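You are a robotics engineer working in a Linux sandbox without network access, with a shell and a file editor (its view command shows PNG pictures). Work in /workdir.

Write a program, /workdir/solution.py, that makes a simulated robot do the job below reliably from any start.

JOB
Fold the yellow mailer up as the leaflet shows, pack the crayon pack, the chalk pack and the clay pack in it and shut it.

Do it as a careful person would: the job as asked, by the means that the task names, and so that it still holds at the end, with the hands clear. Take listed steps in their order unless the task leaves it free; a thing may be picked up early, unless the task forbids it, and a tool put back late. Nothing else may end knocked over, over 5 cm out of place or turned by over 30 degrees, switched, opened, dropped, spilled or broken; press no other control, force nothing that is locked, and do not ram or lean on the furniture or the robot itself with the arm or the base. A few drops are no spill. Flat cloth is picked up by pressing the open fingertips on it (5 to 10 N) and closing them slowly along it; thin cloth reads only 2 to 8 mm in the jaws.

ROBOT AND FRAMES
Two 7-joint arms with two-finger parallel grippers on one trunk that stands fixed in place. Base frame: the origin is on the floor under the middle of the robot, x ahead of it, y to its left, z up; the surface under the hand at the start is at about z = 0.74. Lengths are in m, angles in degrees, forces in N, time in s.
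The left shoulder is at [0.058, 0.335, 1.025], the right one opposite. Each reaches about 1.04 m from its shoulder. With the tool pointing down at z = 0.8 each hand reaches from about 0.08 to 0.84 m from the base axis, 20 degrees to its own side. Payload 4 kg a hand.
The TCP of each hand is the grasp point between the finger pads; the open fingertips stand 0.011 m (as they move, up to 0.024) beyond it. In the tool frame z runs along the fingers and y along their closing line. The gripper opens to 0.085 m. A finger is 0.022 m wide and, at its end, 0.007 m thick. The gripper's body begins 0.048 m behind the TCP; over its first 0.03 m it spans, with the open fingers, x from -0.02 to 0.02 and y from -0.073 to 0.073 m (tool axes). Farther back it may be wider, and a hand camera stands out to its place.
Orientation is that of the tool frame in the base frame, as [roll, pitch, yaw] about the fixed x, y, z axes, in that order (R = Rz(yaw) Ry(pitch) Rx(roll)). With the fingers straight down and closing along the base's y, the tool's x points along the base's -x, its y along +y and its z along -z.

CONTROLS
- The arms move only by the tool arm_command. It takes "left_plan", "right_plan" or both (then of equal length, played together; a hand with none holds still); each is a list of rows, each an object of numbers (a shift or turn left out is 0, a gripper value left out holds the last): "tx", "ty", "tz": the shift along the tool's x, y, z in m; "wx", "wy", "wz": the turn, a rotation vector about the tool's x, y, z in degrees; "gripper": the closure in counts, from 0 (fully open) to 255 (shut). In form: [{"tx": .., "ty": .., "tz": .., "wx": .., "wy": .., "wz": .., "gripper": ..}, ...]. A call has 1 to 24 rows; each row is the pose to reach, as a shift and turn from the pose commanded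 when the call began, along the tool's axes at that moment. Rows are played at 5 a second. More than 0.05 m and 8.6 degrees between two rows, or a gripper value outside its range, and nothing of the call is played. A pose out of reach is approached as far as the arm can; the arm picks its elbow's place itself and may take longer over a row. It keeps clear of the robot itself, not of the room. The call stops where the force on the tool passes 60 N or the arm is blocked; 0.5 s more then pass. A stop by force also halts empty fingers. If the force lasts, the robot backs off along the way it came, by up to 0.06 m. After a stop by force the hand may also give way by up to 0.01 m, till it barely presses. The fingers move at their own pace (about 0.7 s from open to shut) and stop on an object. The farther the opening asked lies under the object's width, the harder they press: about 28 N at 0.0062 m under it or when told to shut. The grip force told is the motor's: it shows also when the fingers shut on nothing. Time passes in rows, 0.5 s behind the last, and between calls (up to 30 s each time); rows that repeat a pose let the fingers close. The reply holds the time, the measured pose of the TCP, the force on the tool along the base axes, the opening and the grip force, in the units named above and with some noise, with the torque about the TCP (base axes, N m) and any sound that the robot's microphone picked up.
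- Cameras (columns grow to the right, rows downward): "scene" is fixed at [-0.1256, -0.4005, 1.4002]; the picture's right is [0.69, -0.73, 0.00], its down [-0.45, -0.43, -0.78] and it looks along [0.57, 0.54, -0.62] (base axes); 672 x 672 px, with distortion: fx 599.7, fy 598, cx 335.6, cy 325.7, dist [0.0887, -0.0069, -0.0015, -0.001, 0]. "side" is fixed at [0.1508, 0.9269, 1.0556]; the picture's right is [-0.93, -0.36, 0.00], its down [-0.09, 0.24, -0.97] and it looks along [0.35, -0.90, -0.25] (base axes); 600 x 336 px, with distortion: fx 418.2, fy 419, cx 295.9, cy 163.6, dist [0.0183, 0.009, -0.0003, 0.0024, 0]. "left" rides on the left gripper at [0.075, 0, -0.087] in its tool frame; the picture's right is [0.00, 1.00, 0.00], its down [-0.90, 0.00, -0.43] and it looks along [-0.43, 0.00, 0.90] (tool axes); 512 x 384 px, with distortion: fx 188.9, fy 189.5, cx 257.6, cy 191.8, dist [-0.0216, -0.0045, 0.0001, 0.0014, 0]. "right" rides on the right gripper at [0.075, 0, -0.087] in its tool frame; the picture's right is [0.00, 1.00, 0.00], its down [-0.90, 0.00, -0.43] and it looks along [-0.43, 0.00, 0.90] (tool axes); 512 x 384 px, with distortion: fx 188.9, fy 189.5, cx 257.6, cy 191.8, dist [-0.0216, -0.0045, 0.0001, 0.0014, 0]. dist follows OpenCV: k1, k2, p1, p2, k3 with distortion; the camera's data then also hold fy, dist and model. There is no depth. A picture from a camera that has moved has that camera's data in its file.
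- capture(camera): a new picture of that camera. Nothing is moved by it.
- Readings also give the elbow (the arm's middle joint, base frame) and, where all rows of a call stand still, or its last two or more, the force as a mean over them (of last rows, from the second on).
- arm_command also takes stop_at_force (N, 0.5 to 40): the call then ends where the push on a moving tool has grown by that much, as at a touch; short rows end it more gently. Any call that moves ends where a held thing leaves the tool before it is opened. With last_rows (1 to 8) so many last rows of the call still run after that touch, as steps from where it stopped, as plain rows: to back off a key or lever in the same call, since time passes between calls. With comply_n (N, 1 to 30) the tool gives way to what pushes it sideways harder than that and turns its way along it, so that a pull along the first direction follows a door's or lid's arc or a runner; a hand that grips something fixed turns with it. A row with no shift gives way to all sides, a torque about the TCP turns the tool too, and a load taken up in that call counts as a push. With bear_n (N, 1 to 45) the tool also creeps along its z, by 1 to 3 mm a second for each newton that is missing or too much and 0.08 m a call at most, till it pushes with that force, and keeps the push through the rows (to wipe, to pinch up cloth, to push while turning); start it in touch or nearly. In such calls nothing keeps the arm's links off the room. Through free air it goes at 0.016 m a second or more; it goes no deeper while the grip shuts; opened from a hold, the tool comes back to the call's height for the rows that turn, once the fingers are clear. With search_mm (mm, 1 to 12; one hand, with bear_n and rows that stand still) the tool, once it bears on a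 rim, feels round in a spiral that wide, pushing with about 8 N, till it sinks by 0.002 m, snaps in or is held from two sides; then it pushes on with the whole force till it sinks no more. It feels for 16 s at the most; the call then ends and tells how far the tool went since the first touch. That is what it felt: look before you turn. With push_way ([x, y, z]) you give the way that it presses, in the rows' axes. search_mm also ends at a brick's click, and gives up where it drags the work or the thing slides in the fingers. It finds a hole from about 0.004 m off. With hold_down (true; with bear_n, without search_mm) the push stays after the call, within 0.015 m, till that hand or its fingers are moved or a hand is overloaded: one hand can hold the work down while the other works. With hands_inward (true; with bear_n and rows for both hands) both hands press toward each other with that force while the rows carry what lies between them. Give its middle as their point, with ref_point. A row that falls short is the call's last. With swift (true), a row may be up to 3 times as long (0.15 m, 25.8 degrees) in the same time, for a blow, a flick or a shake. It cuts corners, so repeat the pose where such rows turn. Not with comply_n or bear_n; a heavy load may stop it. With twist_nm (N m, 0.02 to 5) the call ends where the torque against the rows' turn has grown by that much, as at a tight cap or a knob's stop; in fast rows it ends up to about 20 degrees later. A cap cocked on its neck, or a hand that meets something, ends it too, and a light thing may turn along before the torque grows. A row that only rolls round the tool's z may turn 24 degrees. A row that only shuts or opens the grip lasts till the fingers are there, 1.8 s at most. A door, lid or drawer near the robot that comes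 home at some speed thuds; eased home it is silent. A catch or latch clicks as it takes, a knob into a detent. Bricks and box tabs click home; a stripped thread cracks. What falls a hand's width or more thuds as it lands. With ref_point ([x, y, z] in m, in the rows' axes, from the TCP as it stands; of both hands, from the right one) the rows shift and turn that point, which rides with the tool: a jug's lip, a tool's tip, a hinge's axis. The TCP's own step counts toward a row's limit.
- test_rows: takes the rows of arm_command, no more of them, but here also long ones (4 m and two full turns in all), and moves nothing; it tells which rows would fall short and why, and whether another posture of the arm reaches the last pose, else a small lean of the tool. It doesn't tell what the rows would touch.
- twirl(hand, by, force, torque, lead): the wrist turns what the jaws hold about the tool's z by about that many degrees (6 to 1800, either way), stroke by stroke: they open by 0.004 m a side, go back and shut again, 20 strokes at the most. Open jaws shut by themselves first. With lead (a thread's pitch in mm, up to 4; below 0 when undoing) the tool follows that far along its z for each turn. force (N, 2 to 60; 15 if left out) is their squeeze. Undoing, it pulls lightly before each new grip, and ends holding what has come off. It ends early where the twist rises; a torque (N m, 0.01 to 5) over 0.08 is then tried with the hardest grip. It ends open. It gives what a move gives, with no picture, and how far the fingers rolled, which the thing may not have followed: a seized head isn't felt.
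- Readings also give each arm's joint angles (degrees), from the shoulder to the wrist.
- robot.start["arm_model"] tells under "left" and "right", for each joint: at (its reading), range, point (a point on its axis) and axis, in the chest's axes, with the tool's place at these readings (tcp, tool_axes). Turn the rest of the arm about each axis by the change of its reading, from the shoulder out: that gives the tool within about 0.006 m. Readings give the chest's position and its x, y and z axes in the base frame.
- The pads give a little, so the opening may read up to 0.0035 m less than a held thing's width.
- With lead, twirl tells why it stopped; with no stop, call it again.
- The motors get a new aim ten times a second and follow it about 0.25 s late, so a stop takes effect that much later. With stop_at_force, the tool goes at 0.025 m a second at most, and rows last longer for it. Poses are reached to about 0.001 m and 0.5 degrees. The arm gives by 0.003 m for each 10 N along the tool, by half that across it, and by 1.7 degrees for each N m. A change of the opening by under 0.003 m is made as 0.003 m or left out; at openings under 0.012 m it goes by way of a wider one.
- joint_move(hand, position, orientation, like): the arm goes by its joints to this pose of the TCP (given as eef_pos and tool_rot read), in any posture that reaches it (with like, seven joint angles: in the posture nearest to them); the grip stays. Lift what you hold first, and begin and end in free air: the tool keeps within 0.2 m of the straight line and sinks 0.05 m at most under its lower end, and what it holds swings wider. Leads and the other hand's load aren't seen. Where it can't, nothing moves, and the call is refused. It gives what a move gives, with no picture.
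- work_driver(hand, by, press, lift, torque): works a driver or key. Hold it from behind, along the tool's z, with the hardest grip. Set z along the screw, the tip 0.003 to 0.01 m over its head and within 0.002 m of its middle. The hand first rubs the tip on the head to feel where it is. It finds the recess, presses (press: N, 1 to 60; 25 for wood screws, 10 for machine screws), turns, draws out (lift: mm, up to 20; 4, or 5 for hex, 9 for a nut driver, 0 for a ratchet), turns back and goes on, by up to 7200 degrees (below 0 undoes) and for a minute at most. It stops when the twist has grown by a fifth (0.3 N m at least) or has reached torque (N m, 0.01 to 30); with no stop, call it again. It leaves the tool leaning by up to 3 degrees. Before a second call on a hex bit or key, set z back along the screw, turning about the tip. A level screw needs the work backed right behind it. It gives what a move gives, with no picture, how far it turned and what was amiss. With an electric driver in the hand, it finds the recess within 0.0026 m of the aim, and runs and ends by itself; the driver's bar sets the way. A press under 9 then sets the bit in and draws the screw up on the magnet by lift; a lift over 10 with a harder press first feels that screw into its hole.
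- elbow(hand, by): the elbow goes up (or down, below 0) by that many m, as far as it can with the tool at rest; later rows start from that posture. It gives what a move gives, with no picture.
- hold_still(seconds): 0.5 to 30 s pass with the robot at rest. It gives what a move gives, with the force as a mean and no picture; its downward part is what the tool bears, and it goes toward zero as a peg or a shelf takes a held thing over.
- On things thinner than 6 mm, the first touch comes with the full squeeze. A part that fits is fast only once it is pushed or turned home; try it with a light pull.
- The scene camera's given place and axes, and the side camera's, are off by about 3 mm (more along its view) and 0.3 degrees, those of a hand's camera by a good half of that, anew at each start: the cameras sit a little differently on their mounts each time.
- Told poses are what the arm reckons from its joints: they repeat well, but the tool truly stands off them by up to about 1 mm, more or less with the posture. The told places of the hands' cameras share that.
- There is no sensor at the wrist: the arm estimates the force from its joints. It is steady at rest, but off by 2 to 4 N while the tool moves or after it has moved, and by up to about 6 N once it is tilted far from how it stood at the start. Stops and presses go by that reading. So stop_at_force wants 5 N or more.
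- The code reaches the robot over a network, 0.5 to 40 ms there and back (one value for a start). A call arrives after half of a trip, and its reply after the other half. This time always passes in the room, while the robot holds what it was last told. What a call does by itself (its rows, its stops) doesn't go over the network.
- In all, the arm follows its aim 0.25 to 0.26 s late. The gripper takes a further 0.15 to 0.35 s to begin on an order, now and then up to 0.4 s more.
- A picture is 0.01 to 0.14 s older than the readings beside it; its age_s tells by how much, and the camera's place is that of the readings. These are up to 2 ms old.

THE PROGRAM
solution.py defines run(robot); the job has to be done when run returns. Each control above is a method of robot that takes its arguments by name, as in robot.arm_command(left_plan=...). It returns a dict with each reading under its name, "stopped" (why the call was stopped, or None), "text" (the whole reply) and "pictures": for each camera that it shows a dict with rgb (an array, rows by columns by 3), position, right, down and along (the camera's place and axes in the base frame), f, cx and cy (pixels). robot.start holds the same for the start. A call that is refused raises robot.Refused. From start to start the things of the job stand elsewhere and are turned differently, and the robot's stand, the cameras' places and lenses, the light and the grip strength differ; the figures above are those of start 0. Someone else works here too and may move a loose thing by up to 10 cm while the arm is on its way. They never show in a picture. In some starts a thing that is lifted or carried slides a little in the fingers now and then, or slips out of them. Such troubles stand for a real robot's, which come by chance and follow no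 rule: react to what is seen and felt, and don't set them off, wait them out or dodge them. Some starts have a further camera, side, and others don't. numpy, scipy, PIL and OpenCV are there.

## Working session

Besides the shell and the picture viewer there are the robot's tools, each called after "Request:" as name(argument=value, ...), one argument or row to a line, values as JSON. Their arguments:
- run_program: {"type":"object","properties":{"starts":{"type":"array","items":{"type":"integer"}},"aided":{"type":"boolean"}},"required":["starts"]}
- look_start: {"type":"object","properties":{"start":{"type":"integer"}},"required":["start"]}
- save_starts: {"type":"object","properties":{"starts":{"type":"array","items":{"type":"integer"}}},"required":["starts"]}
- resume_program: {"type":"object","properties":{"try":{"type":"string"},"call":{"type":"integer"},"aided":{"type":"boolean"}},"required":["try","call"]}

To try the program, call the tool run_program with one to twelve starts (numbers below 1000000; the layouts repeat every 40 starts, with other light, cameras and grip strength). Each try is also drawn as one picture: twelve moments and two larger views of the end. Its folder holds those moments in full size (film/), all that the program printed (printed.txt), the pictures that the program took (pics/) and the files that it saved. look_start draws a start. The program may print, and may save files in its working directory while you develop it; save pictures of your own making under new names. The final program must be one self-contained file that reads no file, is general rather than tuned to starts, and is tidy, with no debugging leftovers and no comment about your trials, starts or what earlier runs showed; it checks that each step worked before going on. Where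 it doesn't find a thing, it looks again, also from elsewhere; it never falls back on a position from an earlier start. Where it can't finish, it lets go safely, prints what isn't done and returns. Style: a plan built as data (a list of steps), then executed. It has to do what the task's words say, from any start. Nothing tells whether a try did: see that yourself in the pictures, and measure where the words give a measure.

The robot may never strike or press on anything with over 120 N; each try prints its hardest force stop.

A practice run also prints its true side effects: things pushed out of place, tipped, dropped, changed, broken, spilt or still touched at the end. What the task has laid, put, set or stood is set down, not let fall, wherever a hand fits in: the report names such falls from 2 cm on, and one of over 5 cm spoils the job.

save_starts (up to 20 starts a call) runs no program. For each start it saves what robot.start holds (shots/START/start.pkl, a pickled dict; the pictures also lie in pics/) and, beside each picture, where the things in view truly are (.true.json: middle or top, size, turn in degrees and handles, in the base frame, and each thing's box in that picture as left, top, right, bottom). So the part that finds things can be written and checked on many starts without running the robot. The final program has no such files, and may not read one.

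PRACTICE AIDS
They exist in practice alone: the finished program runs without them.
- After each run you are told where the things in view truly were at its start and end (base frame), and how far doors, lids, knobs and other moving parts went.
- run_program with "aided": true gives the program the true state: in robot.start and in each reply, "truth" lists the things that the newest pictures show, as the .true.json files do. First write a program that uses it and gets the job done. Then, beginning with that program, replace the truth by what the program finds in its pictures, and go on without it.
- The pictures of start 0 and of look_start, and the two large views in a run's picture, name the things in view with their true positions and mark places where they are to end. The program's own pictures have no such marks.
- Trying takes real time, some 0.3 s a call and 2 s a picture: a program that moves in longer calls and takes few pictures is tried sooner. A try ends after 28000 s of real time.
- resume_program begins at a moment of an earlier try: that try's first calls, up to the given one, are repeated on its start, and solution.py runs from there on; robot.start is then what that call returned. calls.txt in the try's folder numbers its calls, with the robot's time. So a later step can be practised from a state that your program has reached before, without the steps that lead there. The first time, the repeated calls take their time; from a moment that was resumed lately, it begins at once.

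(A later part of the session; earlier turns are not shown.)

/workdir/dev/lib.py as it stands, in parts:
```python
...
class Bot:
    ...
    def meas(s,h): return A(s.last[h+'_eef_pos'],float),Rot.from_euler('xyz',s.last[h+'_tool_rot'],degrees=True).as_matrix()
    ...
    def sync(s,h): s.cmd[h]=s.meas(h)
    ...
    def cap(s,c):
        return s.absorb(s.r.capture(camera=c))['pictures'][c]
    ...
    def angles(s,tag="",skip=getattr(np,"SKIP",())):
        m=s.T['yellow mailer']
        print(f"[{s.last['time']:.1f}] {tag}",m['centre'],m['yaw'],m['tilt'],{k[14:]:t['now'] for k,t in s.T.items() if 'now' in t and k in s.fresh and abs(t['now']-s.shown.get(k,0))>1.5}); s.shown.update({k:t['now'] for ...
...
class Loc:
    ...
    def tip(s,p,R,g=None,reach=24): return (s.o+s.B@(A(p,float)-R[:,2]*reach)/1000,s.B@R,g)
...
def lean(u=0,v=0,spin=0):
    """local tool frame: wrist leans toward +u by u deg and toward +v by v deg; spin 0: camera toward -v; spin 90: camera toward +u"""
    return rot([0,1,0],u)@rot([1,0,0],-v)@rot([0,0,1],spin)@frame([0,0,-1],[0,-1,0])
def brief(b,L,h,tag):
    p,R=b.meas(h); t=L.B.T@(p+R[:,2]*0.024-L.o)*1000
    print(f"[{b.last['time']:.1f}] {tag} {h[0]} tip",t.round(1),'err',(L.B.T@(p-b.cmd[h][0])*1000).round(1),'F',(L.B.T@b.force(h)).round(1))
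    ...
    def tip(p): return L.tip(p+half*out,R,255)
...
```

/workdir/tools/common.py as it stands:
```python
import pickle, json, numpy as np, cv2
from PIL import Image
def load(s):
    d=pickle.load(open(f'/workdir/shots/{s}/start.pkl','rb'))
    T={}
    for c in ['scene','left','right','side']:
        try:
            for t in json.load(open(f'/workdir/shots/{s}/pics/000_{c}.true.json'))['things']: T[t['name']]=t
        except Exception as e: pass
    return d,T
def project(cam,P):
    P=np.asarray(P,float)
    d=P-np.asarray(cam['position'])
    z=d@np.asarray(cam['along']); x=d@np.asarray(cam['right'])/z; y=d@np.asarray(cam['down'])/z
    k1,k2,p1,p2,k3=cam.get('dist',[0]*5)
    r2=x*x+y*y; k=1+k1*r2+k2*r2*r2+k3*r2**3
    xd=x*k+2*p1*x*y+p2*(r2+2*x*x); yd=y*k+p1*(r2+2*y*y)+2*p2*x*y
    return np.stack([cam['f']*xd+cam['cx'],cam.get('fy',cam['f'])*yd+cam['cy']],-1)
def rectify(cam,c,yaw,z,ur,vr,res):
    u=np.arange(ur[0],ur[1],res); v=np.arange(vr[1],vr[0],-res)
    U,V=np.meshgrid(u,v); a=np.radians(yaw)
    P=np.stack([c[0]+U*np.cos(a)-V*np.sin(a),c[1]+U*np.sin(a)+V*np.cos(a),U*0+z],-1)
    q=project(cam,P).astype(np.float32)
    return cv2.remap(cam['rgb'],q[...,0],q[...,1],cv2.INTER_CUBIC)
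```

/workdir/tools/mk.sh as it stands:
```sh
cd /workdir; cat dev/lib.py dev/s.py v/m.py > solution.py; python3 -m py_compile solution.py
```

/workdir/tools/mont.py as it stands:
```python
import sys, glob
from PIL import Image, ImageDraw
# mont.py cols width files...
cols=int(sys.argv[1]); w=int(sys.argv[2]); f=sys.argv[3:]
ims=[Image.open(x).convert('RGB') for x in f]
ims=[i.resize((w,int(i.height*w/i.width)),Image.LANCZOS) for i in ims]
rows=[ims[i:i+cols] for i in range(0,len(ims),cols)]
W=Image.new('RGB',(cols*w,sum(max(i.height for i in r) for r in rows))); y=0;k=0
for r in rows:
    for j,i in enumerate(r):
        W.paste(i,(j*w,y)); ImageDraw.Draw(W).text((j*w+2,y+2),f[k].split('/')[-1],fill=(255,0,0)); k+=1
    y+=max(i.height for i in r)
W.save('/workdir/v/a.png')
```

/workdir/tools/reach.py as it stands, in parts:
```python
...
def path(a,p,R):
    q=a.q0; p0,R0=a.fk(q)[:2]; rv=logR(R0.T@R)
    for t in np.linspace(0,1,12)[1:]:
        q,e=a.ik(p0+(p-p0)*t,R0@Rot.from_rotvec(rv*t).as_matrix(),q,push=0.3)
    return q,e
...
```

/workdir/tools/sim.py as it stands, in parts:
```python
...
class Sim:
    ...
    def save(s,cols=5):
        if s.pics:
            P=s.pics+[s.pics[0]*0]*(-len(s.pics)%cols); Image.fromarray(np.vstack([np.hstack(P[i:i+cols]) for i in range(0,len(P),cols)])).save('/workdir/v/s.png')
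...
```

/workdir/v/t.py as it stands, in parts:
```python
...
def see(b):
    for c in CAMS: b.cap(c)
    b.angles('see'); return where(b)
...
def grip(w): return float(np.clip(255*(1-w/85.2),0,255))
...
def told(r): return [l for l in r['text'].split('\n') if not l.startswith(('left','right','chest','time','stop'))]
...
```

```bash
cd /workdir; cat > /tmp/slot.py <<'E'
import sys,glob,json; sys.path.insert(0,'tools')
from common import *
out=[]
v=np.load('v/avg.npy'); print(v.shape)
for f in sorted(glob.glob('runs/02[6-7]_start34/pics/*_left.json')+glob.glob('runs/02[6-7]_start34/pics/*_right.json')):
    c=json.load(open(f)); 
    out.append((c['position'][2],f,np.round(c['position'],3)))
for o in sorted(out,key=lambda o:o[0])[:14]: print(o)
print(list(c))
E
python3 /tmp/slot.py; grep -n "avg" tools/*.py | head
```

```text
(1075, 1300, 3)
(0.841, 'runs/027_start34/pics/196_left.json', array([0.324, 0.269, 0.841]))
(0.841, 'runs/027_start34/pics/208_left.json', array([0.324, 0.269, 0.841]))
(0.8419, 'runs/027_start34/pics/221_left.json', array([0.324, 0.269, 0.842]))
(0.9213, 'runs/027_start34/pics/170_right.json', array([0.312, 0.043, 0.921]))
(0.9263, 'runs/026_start34/pics/184_left.json', array([0.358, 0.409, 0.926]))
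(0.9271, 'runs/027_start34/pics/189_left.json', array([0.354, 0.41 , 0.927]))
(0.9441, 'runs/027_start34/pics/222_right.json', array([0.346, 0.138, 0.944]))
(0.9682, 'runs/027_start34/pics/169_left.json', array([0.318, 0.267, 0.968]))
(0.9688, 'runs/026_start34/pics/185_right.json', array([0.312, 0.194, 0.969]))
(0.9699, 'runs/027_start34/pics/190_right.json', array([0.311, 0.193, 0.97 ]))
(0.9719, 'runs/026_start34/pics/119_left.json', array([0.422, 0.255, 0.972]))
(0.9957, 'runs/027_start34/pics/209_right.json', array([ 0.33 , -0.026,  0.996]))
(0.9973, 'runs/027_start34/pics/197_right.json', array([0.282, 0.004, 0.997]))
['position', 'right', 'down', 'along', 'f', 'cx', 'cy', 'fy', 'dist', 'model', 'age_s']
tools/avg.py:25:np.save('v/avg.npy',o)
tools/avg.py:34:Image.fromarray(o).save('v/avg.png')
```

```bash
cd /workdir; sed -n 1,36p tools/avg.py | cut -c1-200; python3 - <<'E'
import numpy as np
from PIL import Image
v=np.load('v/avg.npy')
E
```

```text
import sys; sys.path.insert(0,'tools')
from common import *
res=0.0004
ur=(-0.26,0.26); vr=(-0.14,0.29)
ref=None; acc=[]
for s in [1,3,22,29,13,19,9,7,25,26,18,14,6,2,17,35,11]:
    d,T=load(s); m=T['yellow mailer']
    im=rectify(d['pictures']['scene'],m['centre'],m['yaw'],0.7428,ur,vr,res).astype(np.float32)
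    y=(im[...,1]-im[...,2])/(im[...,1]+1)
    y=cv2.GaussianBlur(y,(0,0),3)
    if ref is None: ref=y; W=np.eye(2,3,dtype=np.float32)
    else:
        W=np.eye(2,3,dtype=np.float32)
        try: cc,W=cv2.findTransformECC(np.clip(ref,0.35,0.6),np.clip(y,0.35,0.6),W,cv2.MOTION_AFFINE,(3,100,1e-6),None,5)
        except Exception as e: print(s,'fail'); continue
        print(s,cc,W.ravel().round(4))
    acc.append((im,W))
Wm=np.mean([W for _,W in acc],0); Wm=np.vstack([Wm,[0,0,1]])
out=[]
for im,W in acc:
    W2=(np.vstack([W,[0,0,1]])@np.linalg.inv(Wm))[:2]
    o=cv2.warpAffine(im,W2,im.shape[1::-1],flags=cv2.INTER_LINEAR+cv2.WARP_INVERSE_MAP)
    out.append(o/o[500:900,500:800].mean((0,1))*[220,185,50])
o=np.clip(np.median(out,0),0,255).astype(np.uint8)
np.save('v/avg.npy',o)
for u in np.arange(-0.25,0.26,0.01):
    x=int(round((u-ur[0])/res)); big=round(u*100)%5==0
    o[:,x]=(o[:,x]*(0.5 if big else 0.88)).astype(np.uint8)
    if big: cv2.putText(o,f'{u*1000:.0f}',(x,12),0,0.45,(0,0,255))
for v in np.arange(-0.13,0.29,0.01):
    y=int(round((vr[1]-v)/res)); big=round(v*100)%5==0
    o[y]=(o[y]*(0.5 if big else 0.88)).astype(np.uint8)
    if big: cv2.putText(o,f'{v*1000:.0f}',(0,y),0,0.45,(0,0,255))
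Image.fromarray(o).save('v/avg.png')
```

```bash
cd /workdir; python3 - <<'E'
import sys,json; sys.path.insert(0,'tools')
from common import *
v=np.load('v/avg.npy').astype(float)
row=lambda mm:int(round((290-mm)/0.4)); col=lambda mm:int(round((mm+260)/0.4))
for s in (1,-1):
    p=v[row(6):row(-6)].mean((0,2)); print(s,[(round(u,1),int(p[col(s*u)])) for u in np.arange(82,96,0.8)])
ims=[]
for f in ('runs/027_start34/pics/196_left','runs/026_start34/pics/185_right','runs/027_start34/pics/170_right'):
    ims.append(cv2.resize(np.array(Image.open(f+'.png').convert('RGB')),(600,450),interpolation=cv2.INTER_CUBIC))
a=cv2.resize(v[row(30):row(-30),col(60):col(140)].astype(np.uint8),(600,450),interpolation=cv2.INTER_CUBIC)
Image.fromarray(np.vstack([np.hstack(ims[:2]),np.hstack([ims[2],a])])).save('v/a.png')
E
```

```text
1 [(np.float64(82.0), 157), (np.float64(82.8), 144), (np.float64(83.6), 113), (np.float64(84.4), 95), (np.float64(85.2), 97), (np.float64(86.0), 99), (np.float64(86.8), 103), (np.float64(87.6), 122), (np.float64(88.4), 141), (np.float64(89.2), 151), (np.float64(90.0), 151), (np.float64(90.8), 148), (np.float64(91.6), 143), (np.float64(92.4), 141), (np.float64(93.2), 140), (np.float64(94.0), 142), (np.float64(94.8), 144), (np.float64(95.6), 148)]
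-1 [(np.float64(82.0), 149), (np.float64(82.8), 149), (np.float64(83.6), 151), (np.float64(84.4), 154), (np.float64(85.2), 153), (np.float64(86.0), 141), (np.float64(86.8), 118), (np.float64(87.6), 106), (np.float64(88.4), 98), (np.float64(89.2), 89), (np.float64(90.0), 91), (np.float64(90.8), 105), (np.float64(91.6), 138), (np.float64(92.4), 143), (np.float64(93.2), 147), (np.float64(94.0), 142), (np.float64(94.8), 139), (np.float64(95.6), 139)]
```

View /workdir/v/a.png

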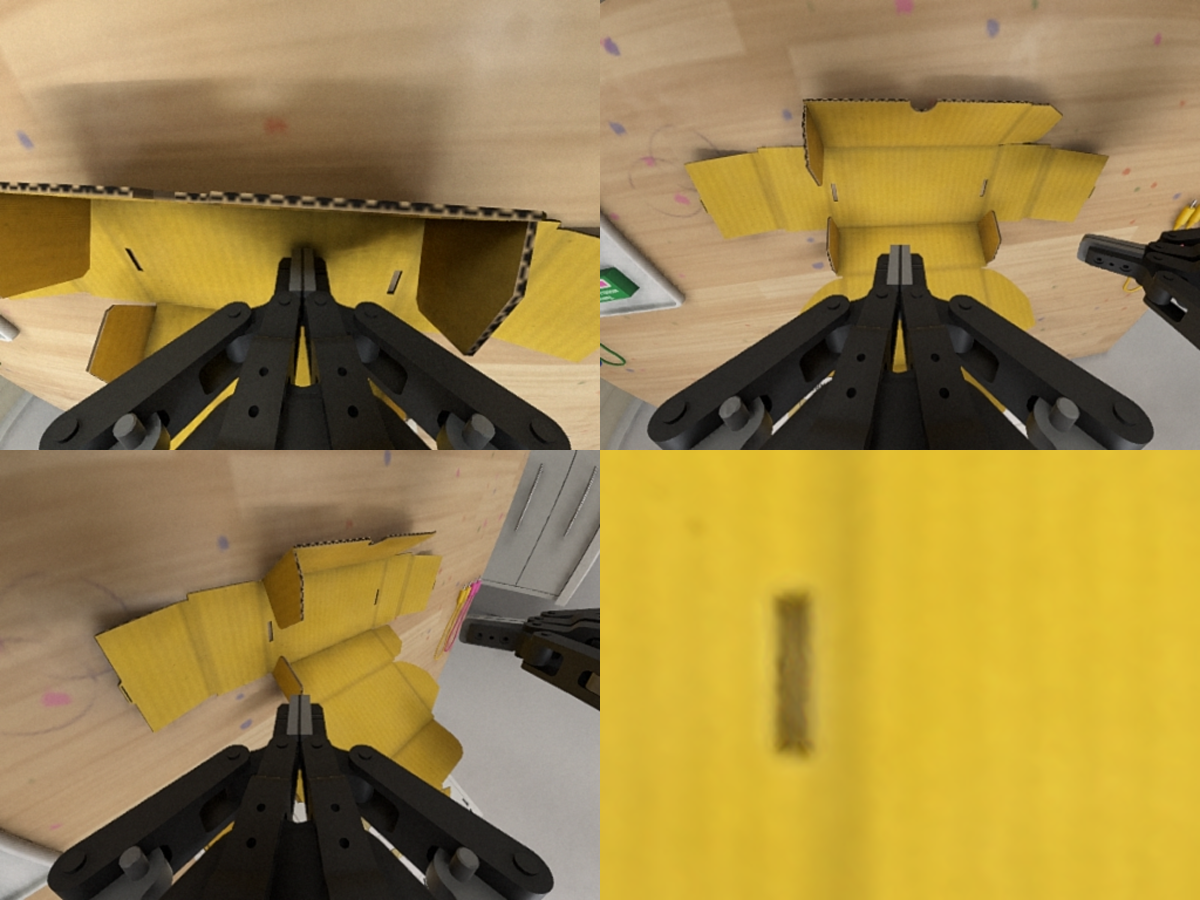

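```bash
cd /workdir; grep -n "" runs/040_start34/calls.txt | tail -22 | cut -d: -f2 | tr '\n' ';'; cat > v/m.py <<'E'
CAMS=('scene','right')
def run(robot):
    b=Bot(robot); L=see(b); s=1; h='right'; v=-12
    def pose(z,g,u=90.0): return L.tip([u,v,z],lean(0,-6),grip(g))
    def go(*way,tag='',step=0.012):
        r=b.go(h,*way,step=step); brief(b,L,h,tag); T=lambda k: b.T['yellow mailer '+k]['now']
        print('   ',[T(k) for k in ('right outer wall','right wall top','right inner wall')],round(T('right wall top')+T('right inner wall'),1),round(b.last[h+'_opening'],4),b.last[h+'_gripper_force'],*told(r))
    p,R=b.cmd[h]
    for dz in (6,12,18,24,30): go((p-[0,0,dz/1000],R),tag=dz,step=0.002)
    q=b.meas(h)[0]; go((q,R),tag='ease',step=0.004)
    go(*[(q,R,grip(20))]*5,tag='open'); see(b)
E
tools/mk.sh
```

```text
211 287.6 s arm_command;212 290.5 s arm_command;213 290.5 s capture;214 290.6 s capture;215 292.1 s arm_command;216 293.9 s arm_command;217 295.6 s arm_command;218 297.8 s arm_command;219 298.9 s arm_command;220 300.5 s arm_command;221 301.2 s arm_command;222 303.1 s arm_command;223 305.1 s arm_command;224 307.2 s arm_command;225 309.1 s arm_command;226 311.1 s arm_command;227 312.8 s arm_command;228 315.0 s arm_command;229 316.3 s arm_command;230 318.9 s arm_command;231 318.9 s capture;232 318.9 s capture;
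```

Request:
resume_program(
  try="040_start34",
  call=225,
  aided=true,
)

```text
start 34: the program ran to its end; ended at 318 s after 11 calls; force stops 0; side effects: kit box is still touched; kit box left front ear is still touched; kit box left back ear is still touched; picture: runs/041_start34/film.png
truly, at the start (base frame, m): yellow mailer middle [0.352, 0.158, 0.741], turned -92.0 degrees; crayon pack middle [0.34, -0.212, 0.753], turned -85.0 degrees; yellow mailer inside top [0.356, 0.158, 0.743], turned -92.0 degrees; chalk pack middle [0.42, -0.211, 0.753], turned -94.0 degrees; clay pack middle [0.5, -0.21, 0.753], turned -86.0 degrees; yellow mailer lid middle [0.507, 0.152, 0.741], turned to -0.0 degrees (shut 90.0, open 0.0); yellow mailer tuck flap middle [0.58, 0.149, 0.741], turned to -0.0 degrees (shut 90.0, open 0.0); yellow mailer left lid wing middle [0.511, 0.255, 0.741], turned to 0.0 degrees (shut 90.0, open 0.0); yellow mailer back wall middle [0.43, 0.155, 0.741], turned to -0.0 degrees (shut 90.0, open 0.0); yellow mailer right lid wing middle [0.503, 0.049, 0.741], turned to 0.0 degrees (shut 90.0, open 0.0); yellow mailer left back ear middle [0.433, 0.266, 0.741], turned to 0.0 degrees (shut 90.0, open 0.0); art goods tray middle [0.42, -0.211, 0.747], turned -89.0 degrees; mailer leaflet middle [0.758, 0.158, 0.873], turned -86.0 degrees; yellow mailer right back ear middle [0.425, 0.044, 0.741], turned to 0.0 degrees (shut 90.0, open 0.0); green plug middle [0.527, -0.377, 0.746], turned -90.0 degrees; yellow mailer left outer wall middle [0.356, 0.281, 0.741], turned to -0.0 degrees (shut 90.0, open 0.0)
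truly, at the end (base frame, m): yellow mailer middle [0.426, 0.223, 0.741], turned -96.0 degrees; crayon pack middle [0.34, -0.212, 0.753], turned -85.0 degrees; yellow mailer inside top [0.43, 0.222, 0.743], turned -96.0 degrees; chalk pack middle [0.42, -0.211, 0.753], turned -94.0 degrees; clay pack middle [0.5, -0.21, 0.753], turned -86.0 degrees; yellow mailer right outer wall middle [0.416, 0.13, 0.771], turned to 89.9 degrees (shut 90.0, open 0.0); yellow mailer right inner wall middle [0.417, 0.137, 0.774], turned to 108.3 degrees (shut 90.0, open 0.0); yellow mailer right front ear middle [0.384, 0.136, 0.773], turned to 89.4 degrees (shut 90.0, open 0.0); yellow mailer left back ear middle [0.465, 0.308, 0.771], turned to 91.4 degrees (shut 90.0, open 0.0); yellow mailer left front ear middle [0.402, 0.315, 0.773], turned to 90.6 degrees (shut 90.0, open 0.0); yellow mailer right wall top middle [0.417, 0.133, 0.802], turned to 70.6 degrees (shut 90.0, open 0.0); yellow mailer right back ear middle [0.447, 0.13, 0.771], turned to 89.5 degrees (shut 90.0, open 0.0); yellow mailer left outer wall middle [0.439, 0.345, 0.742], turned to 0.3 degrees (shut 90.0, open 0.0); yellow mailer left wall top middle [0.442, 0.378, 0.742], turned to 0.7 degrees (shut 90.0, open 0.0); yellow mailer left lid wing middle [0.495, 0.319, 0.847], turned to 0.1 degrees (shut 90.0, open 0.0); yellow mailer front wall middle [0.372, 0.228, 0.77], turned to 80.0 degrees (shut 90.0, open 0.0)
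truly, parts that move: yellow mailer lid turns from 90 (shut) to 0 (open) degrees: -0 at the start, -0 to -0 on the way, -0 at the end; yellow mailer tuck flap turns from 90 (shut) to 0 (open) degrees: -0 at the start, -0 to -0 on the way, -0 at the end; yellow mailer left lid wing turns from 90 (shut) to 0 (open) degrees: 0 at the start, 0 to 0.1 on the way, 0.1 at the end; yellow mailer back wall turns from 90 (shut) to 0 (open) degrees: -0 at the start, -0 to 84.4 on the way, 84.4 at the end; yellow mailer right lid wing turns from 90 (shut) to 0 (open) degrees: 0 at the start, 0 to 1.5 on the way, 1.4 at the end; yellow mailer left back ear turns from 90 (shut) to 0 (open) degrees: 0 at the start, 0 to 91.4 on the way, 91.4 at the end; yellow mailer right back ear turns from 90 (shut) to 0 (open) degrees: 0 at the start, 0 to 89.8 on the way, 89.5 at the end; yellow mailer left outer wall turns from 90 (shut) to 0 (open) degrees: -0 at the start, -0 to 0.3 on the way, 0.3 at the end
[309.1] see [0.427, 0.223, 0.742] -95.0 0 {'right inner wall': 111.0, 'right outer wall': 90.1, 'right wall top': 69.1, 'right front ear': 89.6, 'left back ear': 90.9, 'left front ear': 90.0, 'right back ear': 89.6}
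[310.4] 6 r tip [ 89.9 -10.9  19.8] err [-0.1 -0.   5.5] F [ 5.6 -2.   9.9]
    [90.2, 70.1, 110.0] 180.1 0.0091 8.6
[311.5] 12 r tip [ 89.7 -10.6  14. ] err [-0.3  0.4  5.7] F [ 6.2 -1.5  9.4]
    [90.3, 70.7, 109.3] 180.0 0.0091 8.7
[312.6] 18 r tip [89.8 -9.8  7.7] err [-0.2  1.1  5.4] F [ 6.5 -1.7 11. ]
    [90.3, 71.7, 108.4] 180.1 0.0091 9.0
[313.8] 24 r tip [89.5 -9.9  4.2] err [-0.5  1.1  7.9] F [ 7.5 -0.5 12.6]
    [90.3, 71.7, 108.4] 180.1 0.0091 8.2
[314.9] 30 r tip [89.4 -9.9  3.9] err [-0.5  1.1 13.6] F [11.1 -1.7 23.1]
    [90.3, 71.7, 108.4] 180.1 0.0095 8.0
[316.2] ease r tip [89.4 -9.9  4. ] err [-0.   0.1  0.1] F [4.2 0.1 0.3]
    [90.2, 71.7, 108.4] 180.1 0.0095 8.5
[318.2] open r tip [ 88.7 -10.1   3.9] err [-0.7 -0.2  0. ] F [-1.6 -1.   0. ]
    [89.9, 70.6, 108.3] 178.9 0.0199 0.2
[318.2] see [0.426, 0.223, 0.741] -96.0 0 {'right inner wall': 108.3, 'front wall': 80.0}
```

```bash
cd /workdir; sed -i 's/for dz in (6,12,18,24,30)/for dz in (8,16,22,28,34)/' v/m.py; tools/mk.sh
```

```text
(no output)
```

Request:
resume_program(
  try="040_start34",
  call=226,
  aided=true,
)

```text
start 34: the program ran to its end; ended at 321 s after 11 calls; force stops 0; side effects: kit box is still touched; kit box left front ear is still touched; kit box left back ear is still touched; picture: runs/042_start34/film.png
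truly, at the start (base frame, m): yellow mailer middle [0.352, 0.158, 0.741], turned -92.0 degrees; crayon pack middle [0.34, -0.212, 0.753], turned -85.0 degrees; yellow mailer inside top [0.356, 0.158, 0.743], turned -92.0 degrees; chalk pack middle [0.42, -0.211, 0.753], turned -94.0 degrees; clay pack middle [0.5, -0.21, 0.753], turned -86.0 degrees; yellow mailer lid middle [0.507, 0.152, 0.741], turned to -0.0 degrees (shut 90.0, open 0.0); yellow mailer tuck flap middle [0.58, 0.149, 0.741], turned to -0.0 degrees (shut 90.0, open 0.0); yellow mailer left lid wing middle [0.511, 0.255, 0.741], turned to 0.0 degrees (shut 90.0, open 0.0); yellow mailer back wall middle [0.43, 0.155, 0.741], turned to -0.0 degrees (shut 90.0, open 0.0); yellow mailer right lid wing middle [0.503, 0.049, 0.741], turned to 0.0 degrees (shut 90.0, open 0.0); yellow mailer left back ear middle [0.433, 0.266, 0.741], turned to 0.0 degrees (shut 90.0, open 0.0); art goods tray middle [0.42, -0.211, 0.747], turned -89.0 degrees; mailer leaflet middle [0.758, 0.158, 0.873], turned -86.0 degrees; yellow mailer right back ear middle [0.425, 0.044, 0.741], turned to 0.0 degrees (shut 90.0, open 0.0); green plug middle [0.527, -0.377, 0.746], turned -90.0 degrees; yellow mailer left outer wall middle [0.356, 0.281, 0.741], turned to -0.0 degrees (shut 90.0, open 0.0)
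truly, at the end (base frame, m): yellow mailer middle [0.426, 0.222, 0.741], turned -95.0 degrees; crayon pack middle [0.34, -0.212, 0.753], turned -85.0 degrees; yellow mailer inside top [0.43, 0.222, 0.743], turned -95.0 degrees; chalk pack middle [0.42, -0.211, 0.753], turned -94.0 degrees; clay pack middle [0.5, -0.21, 0.753], turned -86.0 degrees; yellow mailer right outer wall middle [0.418, 0.129, 0.771], turned to 89.7 degrees (shut 90.0, open 0.0); yellow mailer right inner wall middle [0.418, 0.136, 0.774], turned to 107.5 degrees (shut 90.0, open 0.0); yellow mailer right front ear middle [0.385, 0.136, 0.773], turned to 89.5 degrees (shut 90.0, open 0.0); yellow mailer left back ear middle [0.465, 0.308, 0.771], turned to 91.0 degrees (shut 90.0, open 0.0); yellow mailer left front ear middle [0.402, 0.315, 0.773], turned to 90.1 degrees (shut 90.0, open 0.0); yellow mailer right wall top middle [0.418, 0.132, 0.802], turned to 71.5 degrees (shut 90.0, open 0.0); yellow mailer right back ear middle [0.448, 0.13, 0.771], turned to 89.4 degrees (shut 90.0, open 0.0); yellow mailer left outer wall middle [0.438, 0.345, 0.742], turned to 0.3 degrees (shut 90.0, open 0.0); yellow mailer left wall top middle [0.441, 0.377, 0.742], turned to 0.7 degrees (shut 90.0, open 0.0); yellow mailer left lid wing middle [0.495, 0.32, 0.847], turned to 0.1 degrees (shut 90.0, open 0.0); yellow mailer front wall middle [0.373, 0.227, 0.77], turned to 80.0 degrees (shut 90.0, open 0.0)
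truly, parts that move: yellow mailer lid turns from 90 (shut) to 0 (open) degrees: -0 at the start, -0 to -0 on the way, -0 at the end; yellow mailer tuck flap turns from 90 (shut) to 0 (open) degrees: -0 at the start, -0 to -0 on the way, -0 at the end; yellow mailer left lid wing turns from 90 (shut) to 0 (open) degrees: 0 at the start, 0 to 0.1 on the way, 0.1 at the end; yellow mailer back wall turns from 90 (shut) to 0 (open) degrees: -0 at the start, -0 to -0 on the way, -0 at the end; yellow mailer right lid wing turns from 90 (shut) to 0 (open) degrees: 0 at the start, 0 to 1.4 on the way, 1.4 at the end; yellow mailer left back ear turns from 90 (shut) to 0 (open) degrees: 0 at the start, 0 to 91.1 on the way, 91 at the end; yellow mailer right back ear turns from 90 (shut) to 0 (open) degrees: 0 at the start, 0 to 89.8 on the way, 89.4 at the end; yellow mailer left outer wall turns from 90 (shut) to 0 (open) degrees: -0 at the start, -0 to 0.3 on the way, 0.3 at the end
[311.1] see [0.427, 0.222, 0.742] -95.0 0 {'right inner wall': 110.9, 'right outer wall': 90.0, 'right wall top': 69.2, 'right front ear': 89.5, 'left back ear': 90.9, 'left front ear': 89.9, 'right back ear': 89.5}
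[312.5] 8 r tip [ 89.9 -11.1  20.3] err [-0.   0.1  8. ] F [ 4.9 -2.6 14.6]
    [90.0, 69.2, 110.9] 180.1 0.0091 23.7
[313.9] 16 r tip [ 89.7 -10.7  19.8] err [-0.2  0.3 15.5] F [ 8.4 -4.6 26.1]
    [90.3, 70.6, 109.5] 180.1 0.0091 23.8
[315.0] 22 r tip [ 89.5 -10.3  14.6] err [-0.5  0.7 16.2] F [ 9.6 -3.7 28.3]
    [90.3, 71.9, 108.2] 180.1 0.0091 25.2
[316.1] 28 r tip [89.6 -9.5  8.4] err [-0.3  1.5 16. ] F [ 9.2 -3.9 26.5]
    [90.2, 73.7, 106.6] 180.3 0.0091 23.9
[317.3] 34 r tip [89.7 -9.3  4.1] err [-0.1  1.6 17.7] F [ 8.8 -3.  27.9]
    [90.0, 75.1, 105.2] 180.3 0.0091 24.3
[318.8] ease r tip [89.8 -9.4  4. ] err [0.1 0.1 0. ] F [ 1.7 -1.5  1.2]
    [90.0, 75.1, 105.2] 180.3 0.0091 23.7
[320.7] open r tip [90.3 -9.3  4.1] err [0.5 0.3 0.1] F [1.  0.3 2.4]
    [89.7, 71.5, 107.5] 179.0 0.0203 0.1
[320.7] see [0.426, 0.222, 0.741] -95.0 0 {'right inner wall': 107.5, 'right wall top': 71.5, 'front wall': 80.0}
```

```bash
cd /workdir; tail -3 runs/042_start34/calls.txt; cat > v/m.py <<'E'
CAMS=('scene','right')
def run(robot):
    b=Bot(robot); L=see(b); s=1; h='right'; v=-10
    def pose(z,g=None,u=90.0): return L.tip([u,v,z],lean(0,-6),None if g is None else grip(g))
    def go(*way,tag='',step=0.012):
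        r=b.go(h,*way,step=step); brief(b,L,h,tag); T=lambda k: b.T['yellow mailer '+k]['now']
        print('   ',[T(k) for k in ('right outer wall','right wall top','right inner wall')],round(T('right wall top')+T('right inner wall'),1),round(b.last[h+'_opening'],4),b.last[h+'_gripper_force'],*told(r))
    go(pose(85),tag='up',step=0.02); b.cap('right'); go(*[pose(80,0)]*4,pose(68),tag='over')
    for z in (63,61,59,57,55,53,51,49): go(pose(z),pose(z),tag=z)
    go(pose(75),tag='off',step=0.004); see(b)
E
tools/mk.sh
```

```text
235 320.7 s arm_command
236 320.8 s capture
237 320.8 s capture
```

Request:
resume_program(
  try="042_start34",
  call=235,
  aided=true,
)

```text
start 34: the program ran to its end; ended at 333 s after 16 calls; force stops 0; side effects: kit box left front ear is still touched; kit box left back ear is still touched; picture: runs/043_start34/film.png
truly, at the start (base frame, m): yellow mailer middle [0.352, 0.158, 0.741], turned -92.0 degrees; crayon pack middle [0.34, -0.212, 0.753], turned -85.0 degrees; yellow mailer inside top [0.356, 0.158, 0.743], turned -92.0 degrees; chalk pack middle [0.42, -0.211, 0.753], turned -94.0 degrees; clay pack middle [0.5, -0.21, 0.753], turned -86.0 degrees; yellow mailer lid middle [0.507, 0.152, 0.741], turned to -0.0 degrees (shut 90.0, open 0.0); yellow mailer tuck flap middle [0.58, 0.149, 0.741], turned to -0.0 degrees (shut 90.0, open 0.0); yellow mailer left lid wing middle [0.511, 0.255, 0.741], turned to 0.0 degrees (shut 90.0, open 0.0); yellow mailer back wall middle [0.43, 0.155, 0.741], turned to -0.0 degrees (shut 90.0, open 0.0); yellow mailer right lid wing middle [0.503, 0.049, 0.741], turned to 0.0 degrees (shut 90.0, open 0.0); yellow mailer left back ear middle [0.433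, 0.266, 0.741], turned to 0.0 degrees (shut 90.0, open 0.0); art goods tray middle [0.42, -0.211, 0.747], turned -89.0 degrees; mailer leaflet middle [0.758, 0.158, 0.873], turned -86.0 degrees; yellow mailer right back ear middle [0.425, 0.044, 0.741], turned to 0.0 degrees (shut 90.0, open 0.0); green plug middle [0.527, -0.377, 0.746], turned -90.0 degrees; yellow mailer left outer wall middle [0.356, 0.281, 0.741], turned to -0.0 degrees (shut 90.0, open 0.0)
truly, at the end (base frame, m): yellow mailer middle [0.425, 0.222, 0.742], turned -96.0 degrees; crayon pack middle [0.34, -0.212, 0.753], turned -85.0 degrees; yellow mailer inside top [0.429, 0.221, 0.743], turned -96.0 degrees; chalk pack middle [0.42, -0.211, 0.753], turned -94.0 degrees; clay pack middle [0.5, -0.21, 0.753], turned -86.0 degrees; yellow mailer left back ear middle [0.465, 0.308, 0.772], turned to 91.1 degrees (shut 90.0, open 0.0); yellow mailer left front ear middle [0.402, 0.314, 0.773], turned to 90.3 degrees (shut 90.0, open 0.0); yellow mailer right wall top middle [0.416, 0.132, 0.801], turned to 77.8 degrees (shut 90.0, open 0.0); yellow mailer left outer wall middle [0.438, 0.344, 0.742], turned to 0.3 degrees (shut 90.0, open 0.0); yellow mailer right inner wall middle [0.416, 0.136, 0.773], turned to 101.3 degrees (shut 90.0, open 0.0); yellow mailer right outer wall middle [0.416, 0.129, 0.771], turned to 89.6 degrees (shut 90.0, open 0.0); yellow mailer right front ear middle [0.383, 0.136, 0.773], turned to 89.7 degrees (shut 90.0, open 0.0); yellow mailer right lid wing middle [0.473, 0.113, 0.847], turned to 1.4 degrees (shut 90.0, open 0.0); yellow mailer left wall top middle [0.442, 0.377, 0.742], turned to 0.7 degrees (shut 90.0, open 0.0); yellow mailer right back ear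 middle [0.446, 0.129, 0.772], turned to 89.4 degrees (shut 90.0, open 0.0); yellow mailer left lid wing middle [0.495, 0.318, 0.847], turned to 0.1 degrees (shut 90.0, open 0.0)
truly, parts that move: yellow mailer lid turns from 90 (shut) to 0 (open) degrees: -0 at the start, -0 to -0 on the way, -0 at the end; yellow mailer tuck flap turns from 90 (shut) to 0 (open) degrees: -0 at the start, -0 to -0 on the way, -0 at the end; yellow mailer left lid wing turns from 90 (shut) to 0 (open) degrees: 0 at the start, 0 to 0.1 on the way, 0.1 at the end; yellow mailer back wall turns from 90 (shut) to 0 (open) degrees: -0 at the start, -0 to -0 on the way, -0 at the end; yellow mailer right lid wing turns from 90 (shut) to 0 (open) degrees: 0 at the start, 0 to 1.4 on the way, 1.4 at the end; yellow mailer left back ear turns from 90 (shut) to 0 (open) degrees: 0 at the start, 0 to 91.3 on the way, 91.1 at the end; yellow mailer right back ear turns from 90 (shut) to 0 (open) degrees: 0 at the start, 0 to 89.8 on the way, 89.4 at the end; yellow mailer left outer wall turns from 90 (shut) to 0 (open) degrees: -0 at the start, -0 to 0.3 on the way, 0.3 at the end
[320.7] see [0.426, 0.222, 0.741] -95.0 0 {'right outer wall': 89.7, 'right inner wall': 107.5, 'right front ear': 89.5, 'left back ear': 91.0, 'left front ear': 90.1, 'right wall top': 71.5, 'right back ear': 89.4, 'front wall': 80.0}
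[322.4] up r tip [ 90.2 -10.1  84.8] err [ 0.2 -0.1 -0.2] F [ 1.3 -0.5  1.1]
    [89.8, 71.5, 107.5] 179.0 0.0203 0.0
[323.9] over r tip [ 89.8 -10.5  67.4] err [-0.1 -0.5 -0.6] F [ 1.3 -1.6  0. ]
    [89.8, 71.5, 107.5] 179.0 0.0 31.7
[324.9] 63 r tip [ 89.9 -10.3  64.5] err [-0.1 -0.3  1.5] F [ 1.9 -0.8  4.3]
    [89.8, 71.9, 107.1] 179.0 0.0 30.7
[325.8] 61 r tip [ 89.7 -10.3  64.3] err [-0.3 -0.3  3.3] F [ 2.4 -1.2  7. ]
    [89.9, 73.2, 105.8] 179.0 0.0 31.0
[326.7] 59 r tip [ 89.7 -10.3  64. ] err [-0.3 -0.3  5. ] F [ 3.9 -1.6 10.4]
    [89.8, 74.9, 104.2] 179.1 0.0 30.9
[327.7] 57 r tip [ 89.6 -10.5  63.9] err [-0.3 -0.5  6.9] F [ 5.  -2.1 14. ]
    [89.8, 76.1, 103.0] 179.1 0.0 33.2
[328.6] 55 r tip [ 89.6 -10.5  63.8] err [-0.2 -0.5  8.8] F [ 4.2 -2.3 15.4]
    [89.8, 76.8, 102.3] 179.1 0.0 33.4
[329.6] 53 r tip [ 89.5 -10.5  63.7] err [-0.3 -0.5 10.7] F [ 5.1 -2.8 18.7]
    [89.8, 77.7, 101.4] 179.1 0.0 32.8
[330.5] 51 r tip [ 89.5 -10.5  63.6] err [-0.3 -0.5 12.6] F [ 6.2 -3.  21.9]
    [89.8, 78.5, 100.7] 179.2 0.0 32.9
[331.4] 49 r tip [ 89.4 -10.4  63.5] err [-0.5 -0.4 14.5] F [ 7.3 -3.3 25.1]
    [89.8, 79.2, 100.0] 179.2 0.0 33.1
[333.4] off r tip [ 90.2 -10.7  74. ] err [ 0.3 -0.7 -1. ] F [ 0.9 -2.4  0.2]
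    [89.6, 77.8, 101.3] 179.1 0.0 30.9
[333.4] see [0.425, 0.222, 0.742] -96.0 0 {'right inner wall': 101.3, 'right wall top': 77.8}
```

```bash
cd /workdir; tail -3 runs/043_start34/calls.txt; cat > v/m.py <<'E'
CAMS=('scene','right')
def run(robot):
    b=Bot(robot); L=see(b); s=1; h='right'; v=-10
    def pose(z,g=None,u=90.0): return L.tip([u,v,z],lean(0,-6),None if g is None else grip(g))
    def go(*way,tag='',step=0.012):
        r=b.go(h,*way,step=step); brief(b,L,h,tag); T=lambda k: b.T['yellow mailer '+k]['now']
        print('   ',[T(k) for k in ('right outer wall','right wall top','right inner wall','front wall','back wall')],round(T('right wall top')+T('right inner wall'),1),*told(r))
    p,R=b.cmd['left']; b.go('left',(p+[0,0,0.018],R),step=0.005); b.sync('left'); p,R=b.cmd['left']
    b.go('left',*[(p,R,grip(22))]*5); b.go('left',(p+[0,0,0.09],R),L.tip([-170,-40,200],lean())); see(b)
    for z in (63,59,55,51,47,43,39): go(pose(z),pose(z),tag=z); b.cap('scene')
    go(pose(75),tag='off',step=0.004); b.go(h,pose(150)); see(b)
E
tools/mk.sh
```

```text
249 333.4 s arm_command
250 333.4 s capture
251 333.4 s capture
```

Request:
resume_program(
  try="043_start34",
  call=249,
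  aided=true,
)

```text
start 34: the program ran to its end; ended at 349 s after 25 calls; force stops 0; side effects: none; picture: runs/044_start34/film.png
truly, at the start (base frame, m): yellow mailer middle [0.352, 0.158, 0.741], turned -92.0 degrees; crayon pack middle [0.34, -0.212, 0.753], turned -85.0 degrees; yellow mailer inside top [0.356, 0.158, 0.743], turned -92.0 degrees; chalk pack middle [0.42, -0.211, 0.753], turned -94.0 degrees; clay pack middle [0.5, -0.21, 0.753], turned -86.0 degrees; yellow mailer lid middle [0.507, 0.152, 0.741], turned to -0.0 degrees (shut 90.0, open 0.0); yellow mailer tuck flap middle [0.58, 0.149, 0.741], turned to -0.0 degrees (shut 90.0, open 0.0); yellow mailer left lid wing middle [0.511, 0.255, 0.741], turned to 0.0 degrees (shut 90.0, open 0.0); yellow mailer back wall middle [0.43, 0.155, 0.741], turned to -0.0 degrees (shut 90.0, open 0.0); yellow mailer right lid wing middle [0.503, 0.049, 0.741], turned to 0.0 degrees (shut 90.0, open 0.0); yellow mailer left back ear middle [0.433, 0.266, 0.741], turned to 0.0 degrees (shut 90.0, open 0.0); art goods tray middle [0.42, -0.211, 0.747], turned -89.0 degrees; mailer leaflet middle [0.758, 0.158, 0.873], turned -86.0 degrees; yellow mailer right back ear middle [0.425, 0.044, 0.741], turned to 0.0 degrees (shut 90.0, open 0.0); green plug middle [0.527, -0.377, 0.746], turned -90.0 degrees; yellow mailer left outer wall middle [0.356, 0.281, 0.741], turned to -0.0 degrees (shut 90.0, open 0.0)
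truly, at the end (base frame, m): yellow mailer middle [0.448, 0.211, 0.741], turned -81.0 degrees; crayon pack middle [0.34, -0.212, 0.753], turned -85.0 degrees; yellow mailer inside top [0.452, 0.211, 0.743], turned -81.0 degrees; chalk pack middle [0.42, -0.211, 0.753], turned -94.0 degrees; clay pack middle [0.5, -0.21, 0.753], turned -86.0 degrees; yellow mailer right wall top middle [0.462, 0.121, 0.801], turned to 77.7 degrees (shut 90.0, open 0.0); yellow mailer tuck flap middle [0.515, 0.221, 0.919], turned to 19.2 degrees (shut 90.0, open 0.0); yellow mailer right lid wing middle [0.528, 0.118, 0.847], turned to 1.4 degrees (shut 90.0, open 0.0); yellow mailer right front ear middle [0.43, 0.117, 0.773], turned to 89.4 degrees (shut 90.0, open 0.0); yellow mailer right inner wall middle [0.461, 0.125, 0.773], turned to 101.5 degrees (shut 90.0, open 0.0); yellow mailer lid middle [0.513, 0.22, 0.847], turned to 0.2 degrees (shut 90.0, open 0.0); yellow mailer right outer wall middle [0.462, 0.118, 0.771], turned to 89.5 degrees (shut 90.0, open 0.0); yellow mailer front wall middle [0.395, 0.203, 0.77], turned to 80.7 degrees (shut 90.0, open 0.0); yellow mailer left lid wing middle [0.497, 0.323, 0.847], turned to 0.1 degrees (shut 90.0, open 0.0); yellow mailer right back ear middle [0.494, 0.126, 0.772], turned to 89.3 degrees (shut 90.0, open 0.0); yellow mailer back wall middle [0.501, 0.219, 0.771], turned to 81.0 degrees (shut 90.0, open 0.0)
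truly, parts that move: yellow mailer lid turns from 90 (shut) to 0 (open) degrees: -0 at the start, -0 to 0.3 on the way, 0.2 at the end; yellow mailer tuck flap turns from 90 (shut) to 0 (open) degrees: -0 at the start, -0 to 19.2 on the way, 19.2 at the end; yellow mailer left lid wing turns from 90 (shut) to 0 (open) degrees: 0 at the start, 0 to 0.1 on the way, 0.1 at the end; yellow mailer back wall turns from 90 (shut) to 0 (open) degrees: -0 at the start, -0 to 81 on the way, 81 at the end; yellow mailer right lid wing turns from 90 (shut) to 0 (open) degrees: 0 at the start, 0 to 1.4 on the way, 1.4 at the end; yellow mailer left back ear turns from 90 (shut) to 0 (open) degrees: 0 at the start, 0 to 91.3 on the way, 77.1 at the end; yellow mailer right back ear turns from 90 (shut) to 0 (open) degrees: 0 at the start, 0 to 89.5 on the way, 89.3 at the end; yellow mailer left outer wall turns from 90 (shut) to 0 (open) degrees: -0 at the start, -0 to 0.3 on the way, 0 at the end
[333.4] see [0.425, 0.222, 0.742] -96.0 0 {'left back ear': 91.1, 'left front ear': 90.3, 'right wall top': 77.8, 'right inner wall': 101.3, 'right outer wall': 89.6, 'right front ear': 89.7, 'right back ear': 89.4}
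[338.7] see [0.448, 0.21, 0.741] -81.0 0 {'front wall': 80.4, 'back wall': 81.0, 'tuck flap': 19.2}
[339.7] 63 r tip [90.2 -9.7 63. ] err [0.2 0.3 0. ] F [ 1.  -0.1  0. ]
    [89.6, 77.8, 101.3, 80.4, 81.0] 179.1
[340.7] 59 r tip [89.8 -9.6 60. ] err [-0.1  0.4  1. ] F [ 0.8 -1.5  2.7]
    [89.5, 77.8, 101.4, 80.4, 81.0] 179.2
[341.7] 55 r tip [89.8 -9.5 59.7] err [-0.2  0.5  4.7] F [ 2.7 -2.2  9.6]
    [89.5, 77.7, 101.4, 80.5, 81.0] 179.1
[342.6] 51 r tip [89.8 -9.5 59.6] err [-0.2  0.5  8.6] F [ 5.2 -3.2 16.4]
    [89.5, 77.7, 101.5, 80.5, 81.0] 179.2
[343.6] 47 r tip [89.7 -9.4 59.5] err [-0.3  0.6 12.5] F [ 7.4 -4.  23.2]
    [89.5, 77.7, 101.5, 80.5, 81.0] 179.2
[344.6] 43 r tip [89.6 -9.2 59.5] err [-0.3  0.7 16.5] F [ 9.3 -4.6 30. ]
    [89.5, 77.7, 101.5, 80.6, 81.0] 179.2
[345.6] 39 r tip [89.6 -9.1 59.4] err [-0.3  0.8 20.4] F [11.4 -5.5 36.5]
    [89.5, 77.7, 101.5, 80.7, 81.0] 179.2
[348.0] off r tip [90.1 -9.7 74.5] err [ 0.2  0.3 -0.5] F [ 0.1 -1.   0.2]
    [89.5, 77.7, 101.5, 80.7, 81.0] 179.2
[349.1] see [0.448, 0.211, 0.741] -81.0 0 {}
```

```bash
cd /workdir; ls runs/044_start34/film; python3 tools/mont.py 3 440 $(ls runs/044_start34/film/*.png | head -6); tail -26 runs/044_start34/calls.txt | head -9
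```

```text
00_319s.png
01_333s.png
02_339s.png
03_340s.png
04_341s.png
05_342s.png
06_343s.png
07_344s.png
08_345s.png
09_346s.png
10_349s.png
11_349s.png
249 333.4 s arm_command
250 333.4 s capture
251 333.4 s capture
252 334.8 s arm_command
253 336.7 s arm_command
254 338.7 s arm_command
255 338.7 s capture
256 338.8 s capture
257 339.7 s arm_command
```

View /workdir/v/a.png

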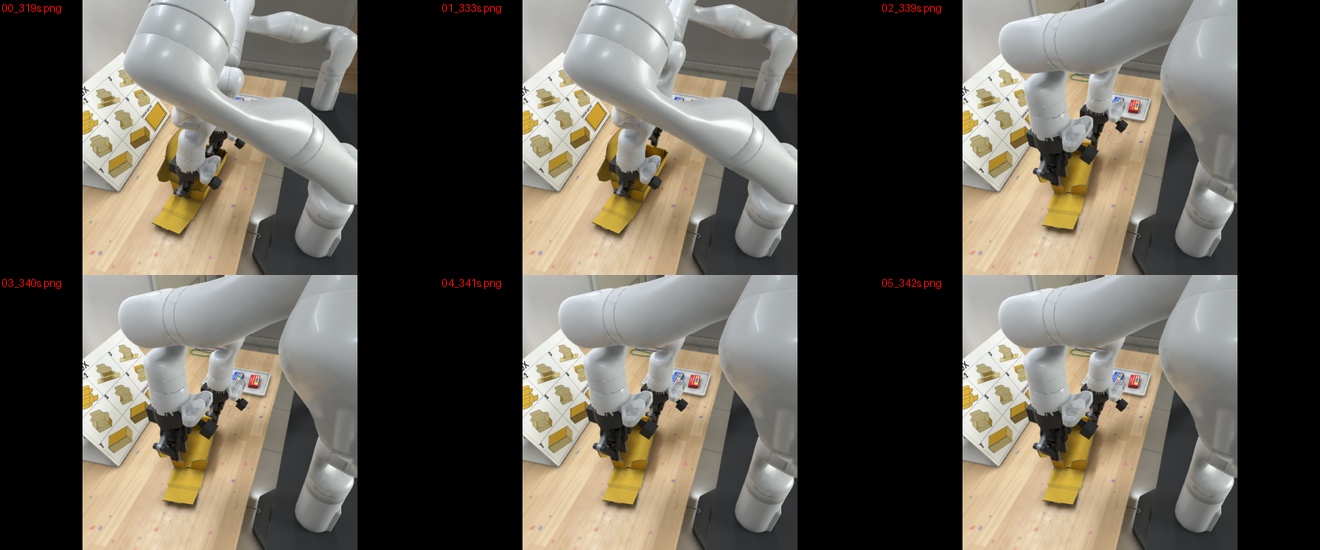

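```bash
cd /workdir; python3 - <<'E'
s=open('v/m.py').read()
a=s.index("    p,R=b.cmd['left']; b.go('left',(p+[0,0,0.018]"); c=s.index("    for z in (63")
s=s[:a]+'''    def step(tag,*way,**k): b.go('left',*way,**k); b.cap('scene'); b.cap('left'); brief(b,L,'left',tag); b.angles()
    p,R=b.cmd['left']; step('ease',(p+[0,0,0.018],R),step=0.005); b.sync('left'); p,R=b.cmd['left']
    step('open',*[(p,R,grip(22))]*5); step('up',(p+[0,0,0.05],R)); step('up',(p+[0,0,0.09],R)); step('away',L.tip([-170,-40,200],lean())); L=see(b)
'''+s[c:]
s=s.replace("(63,59,55,51,47,43,39)","(63,59,55,51,47,43)")
open('v/m.py','w').write(s)
E
tools/mk.sh
```

```text
(no output)
```

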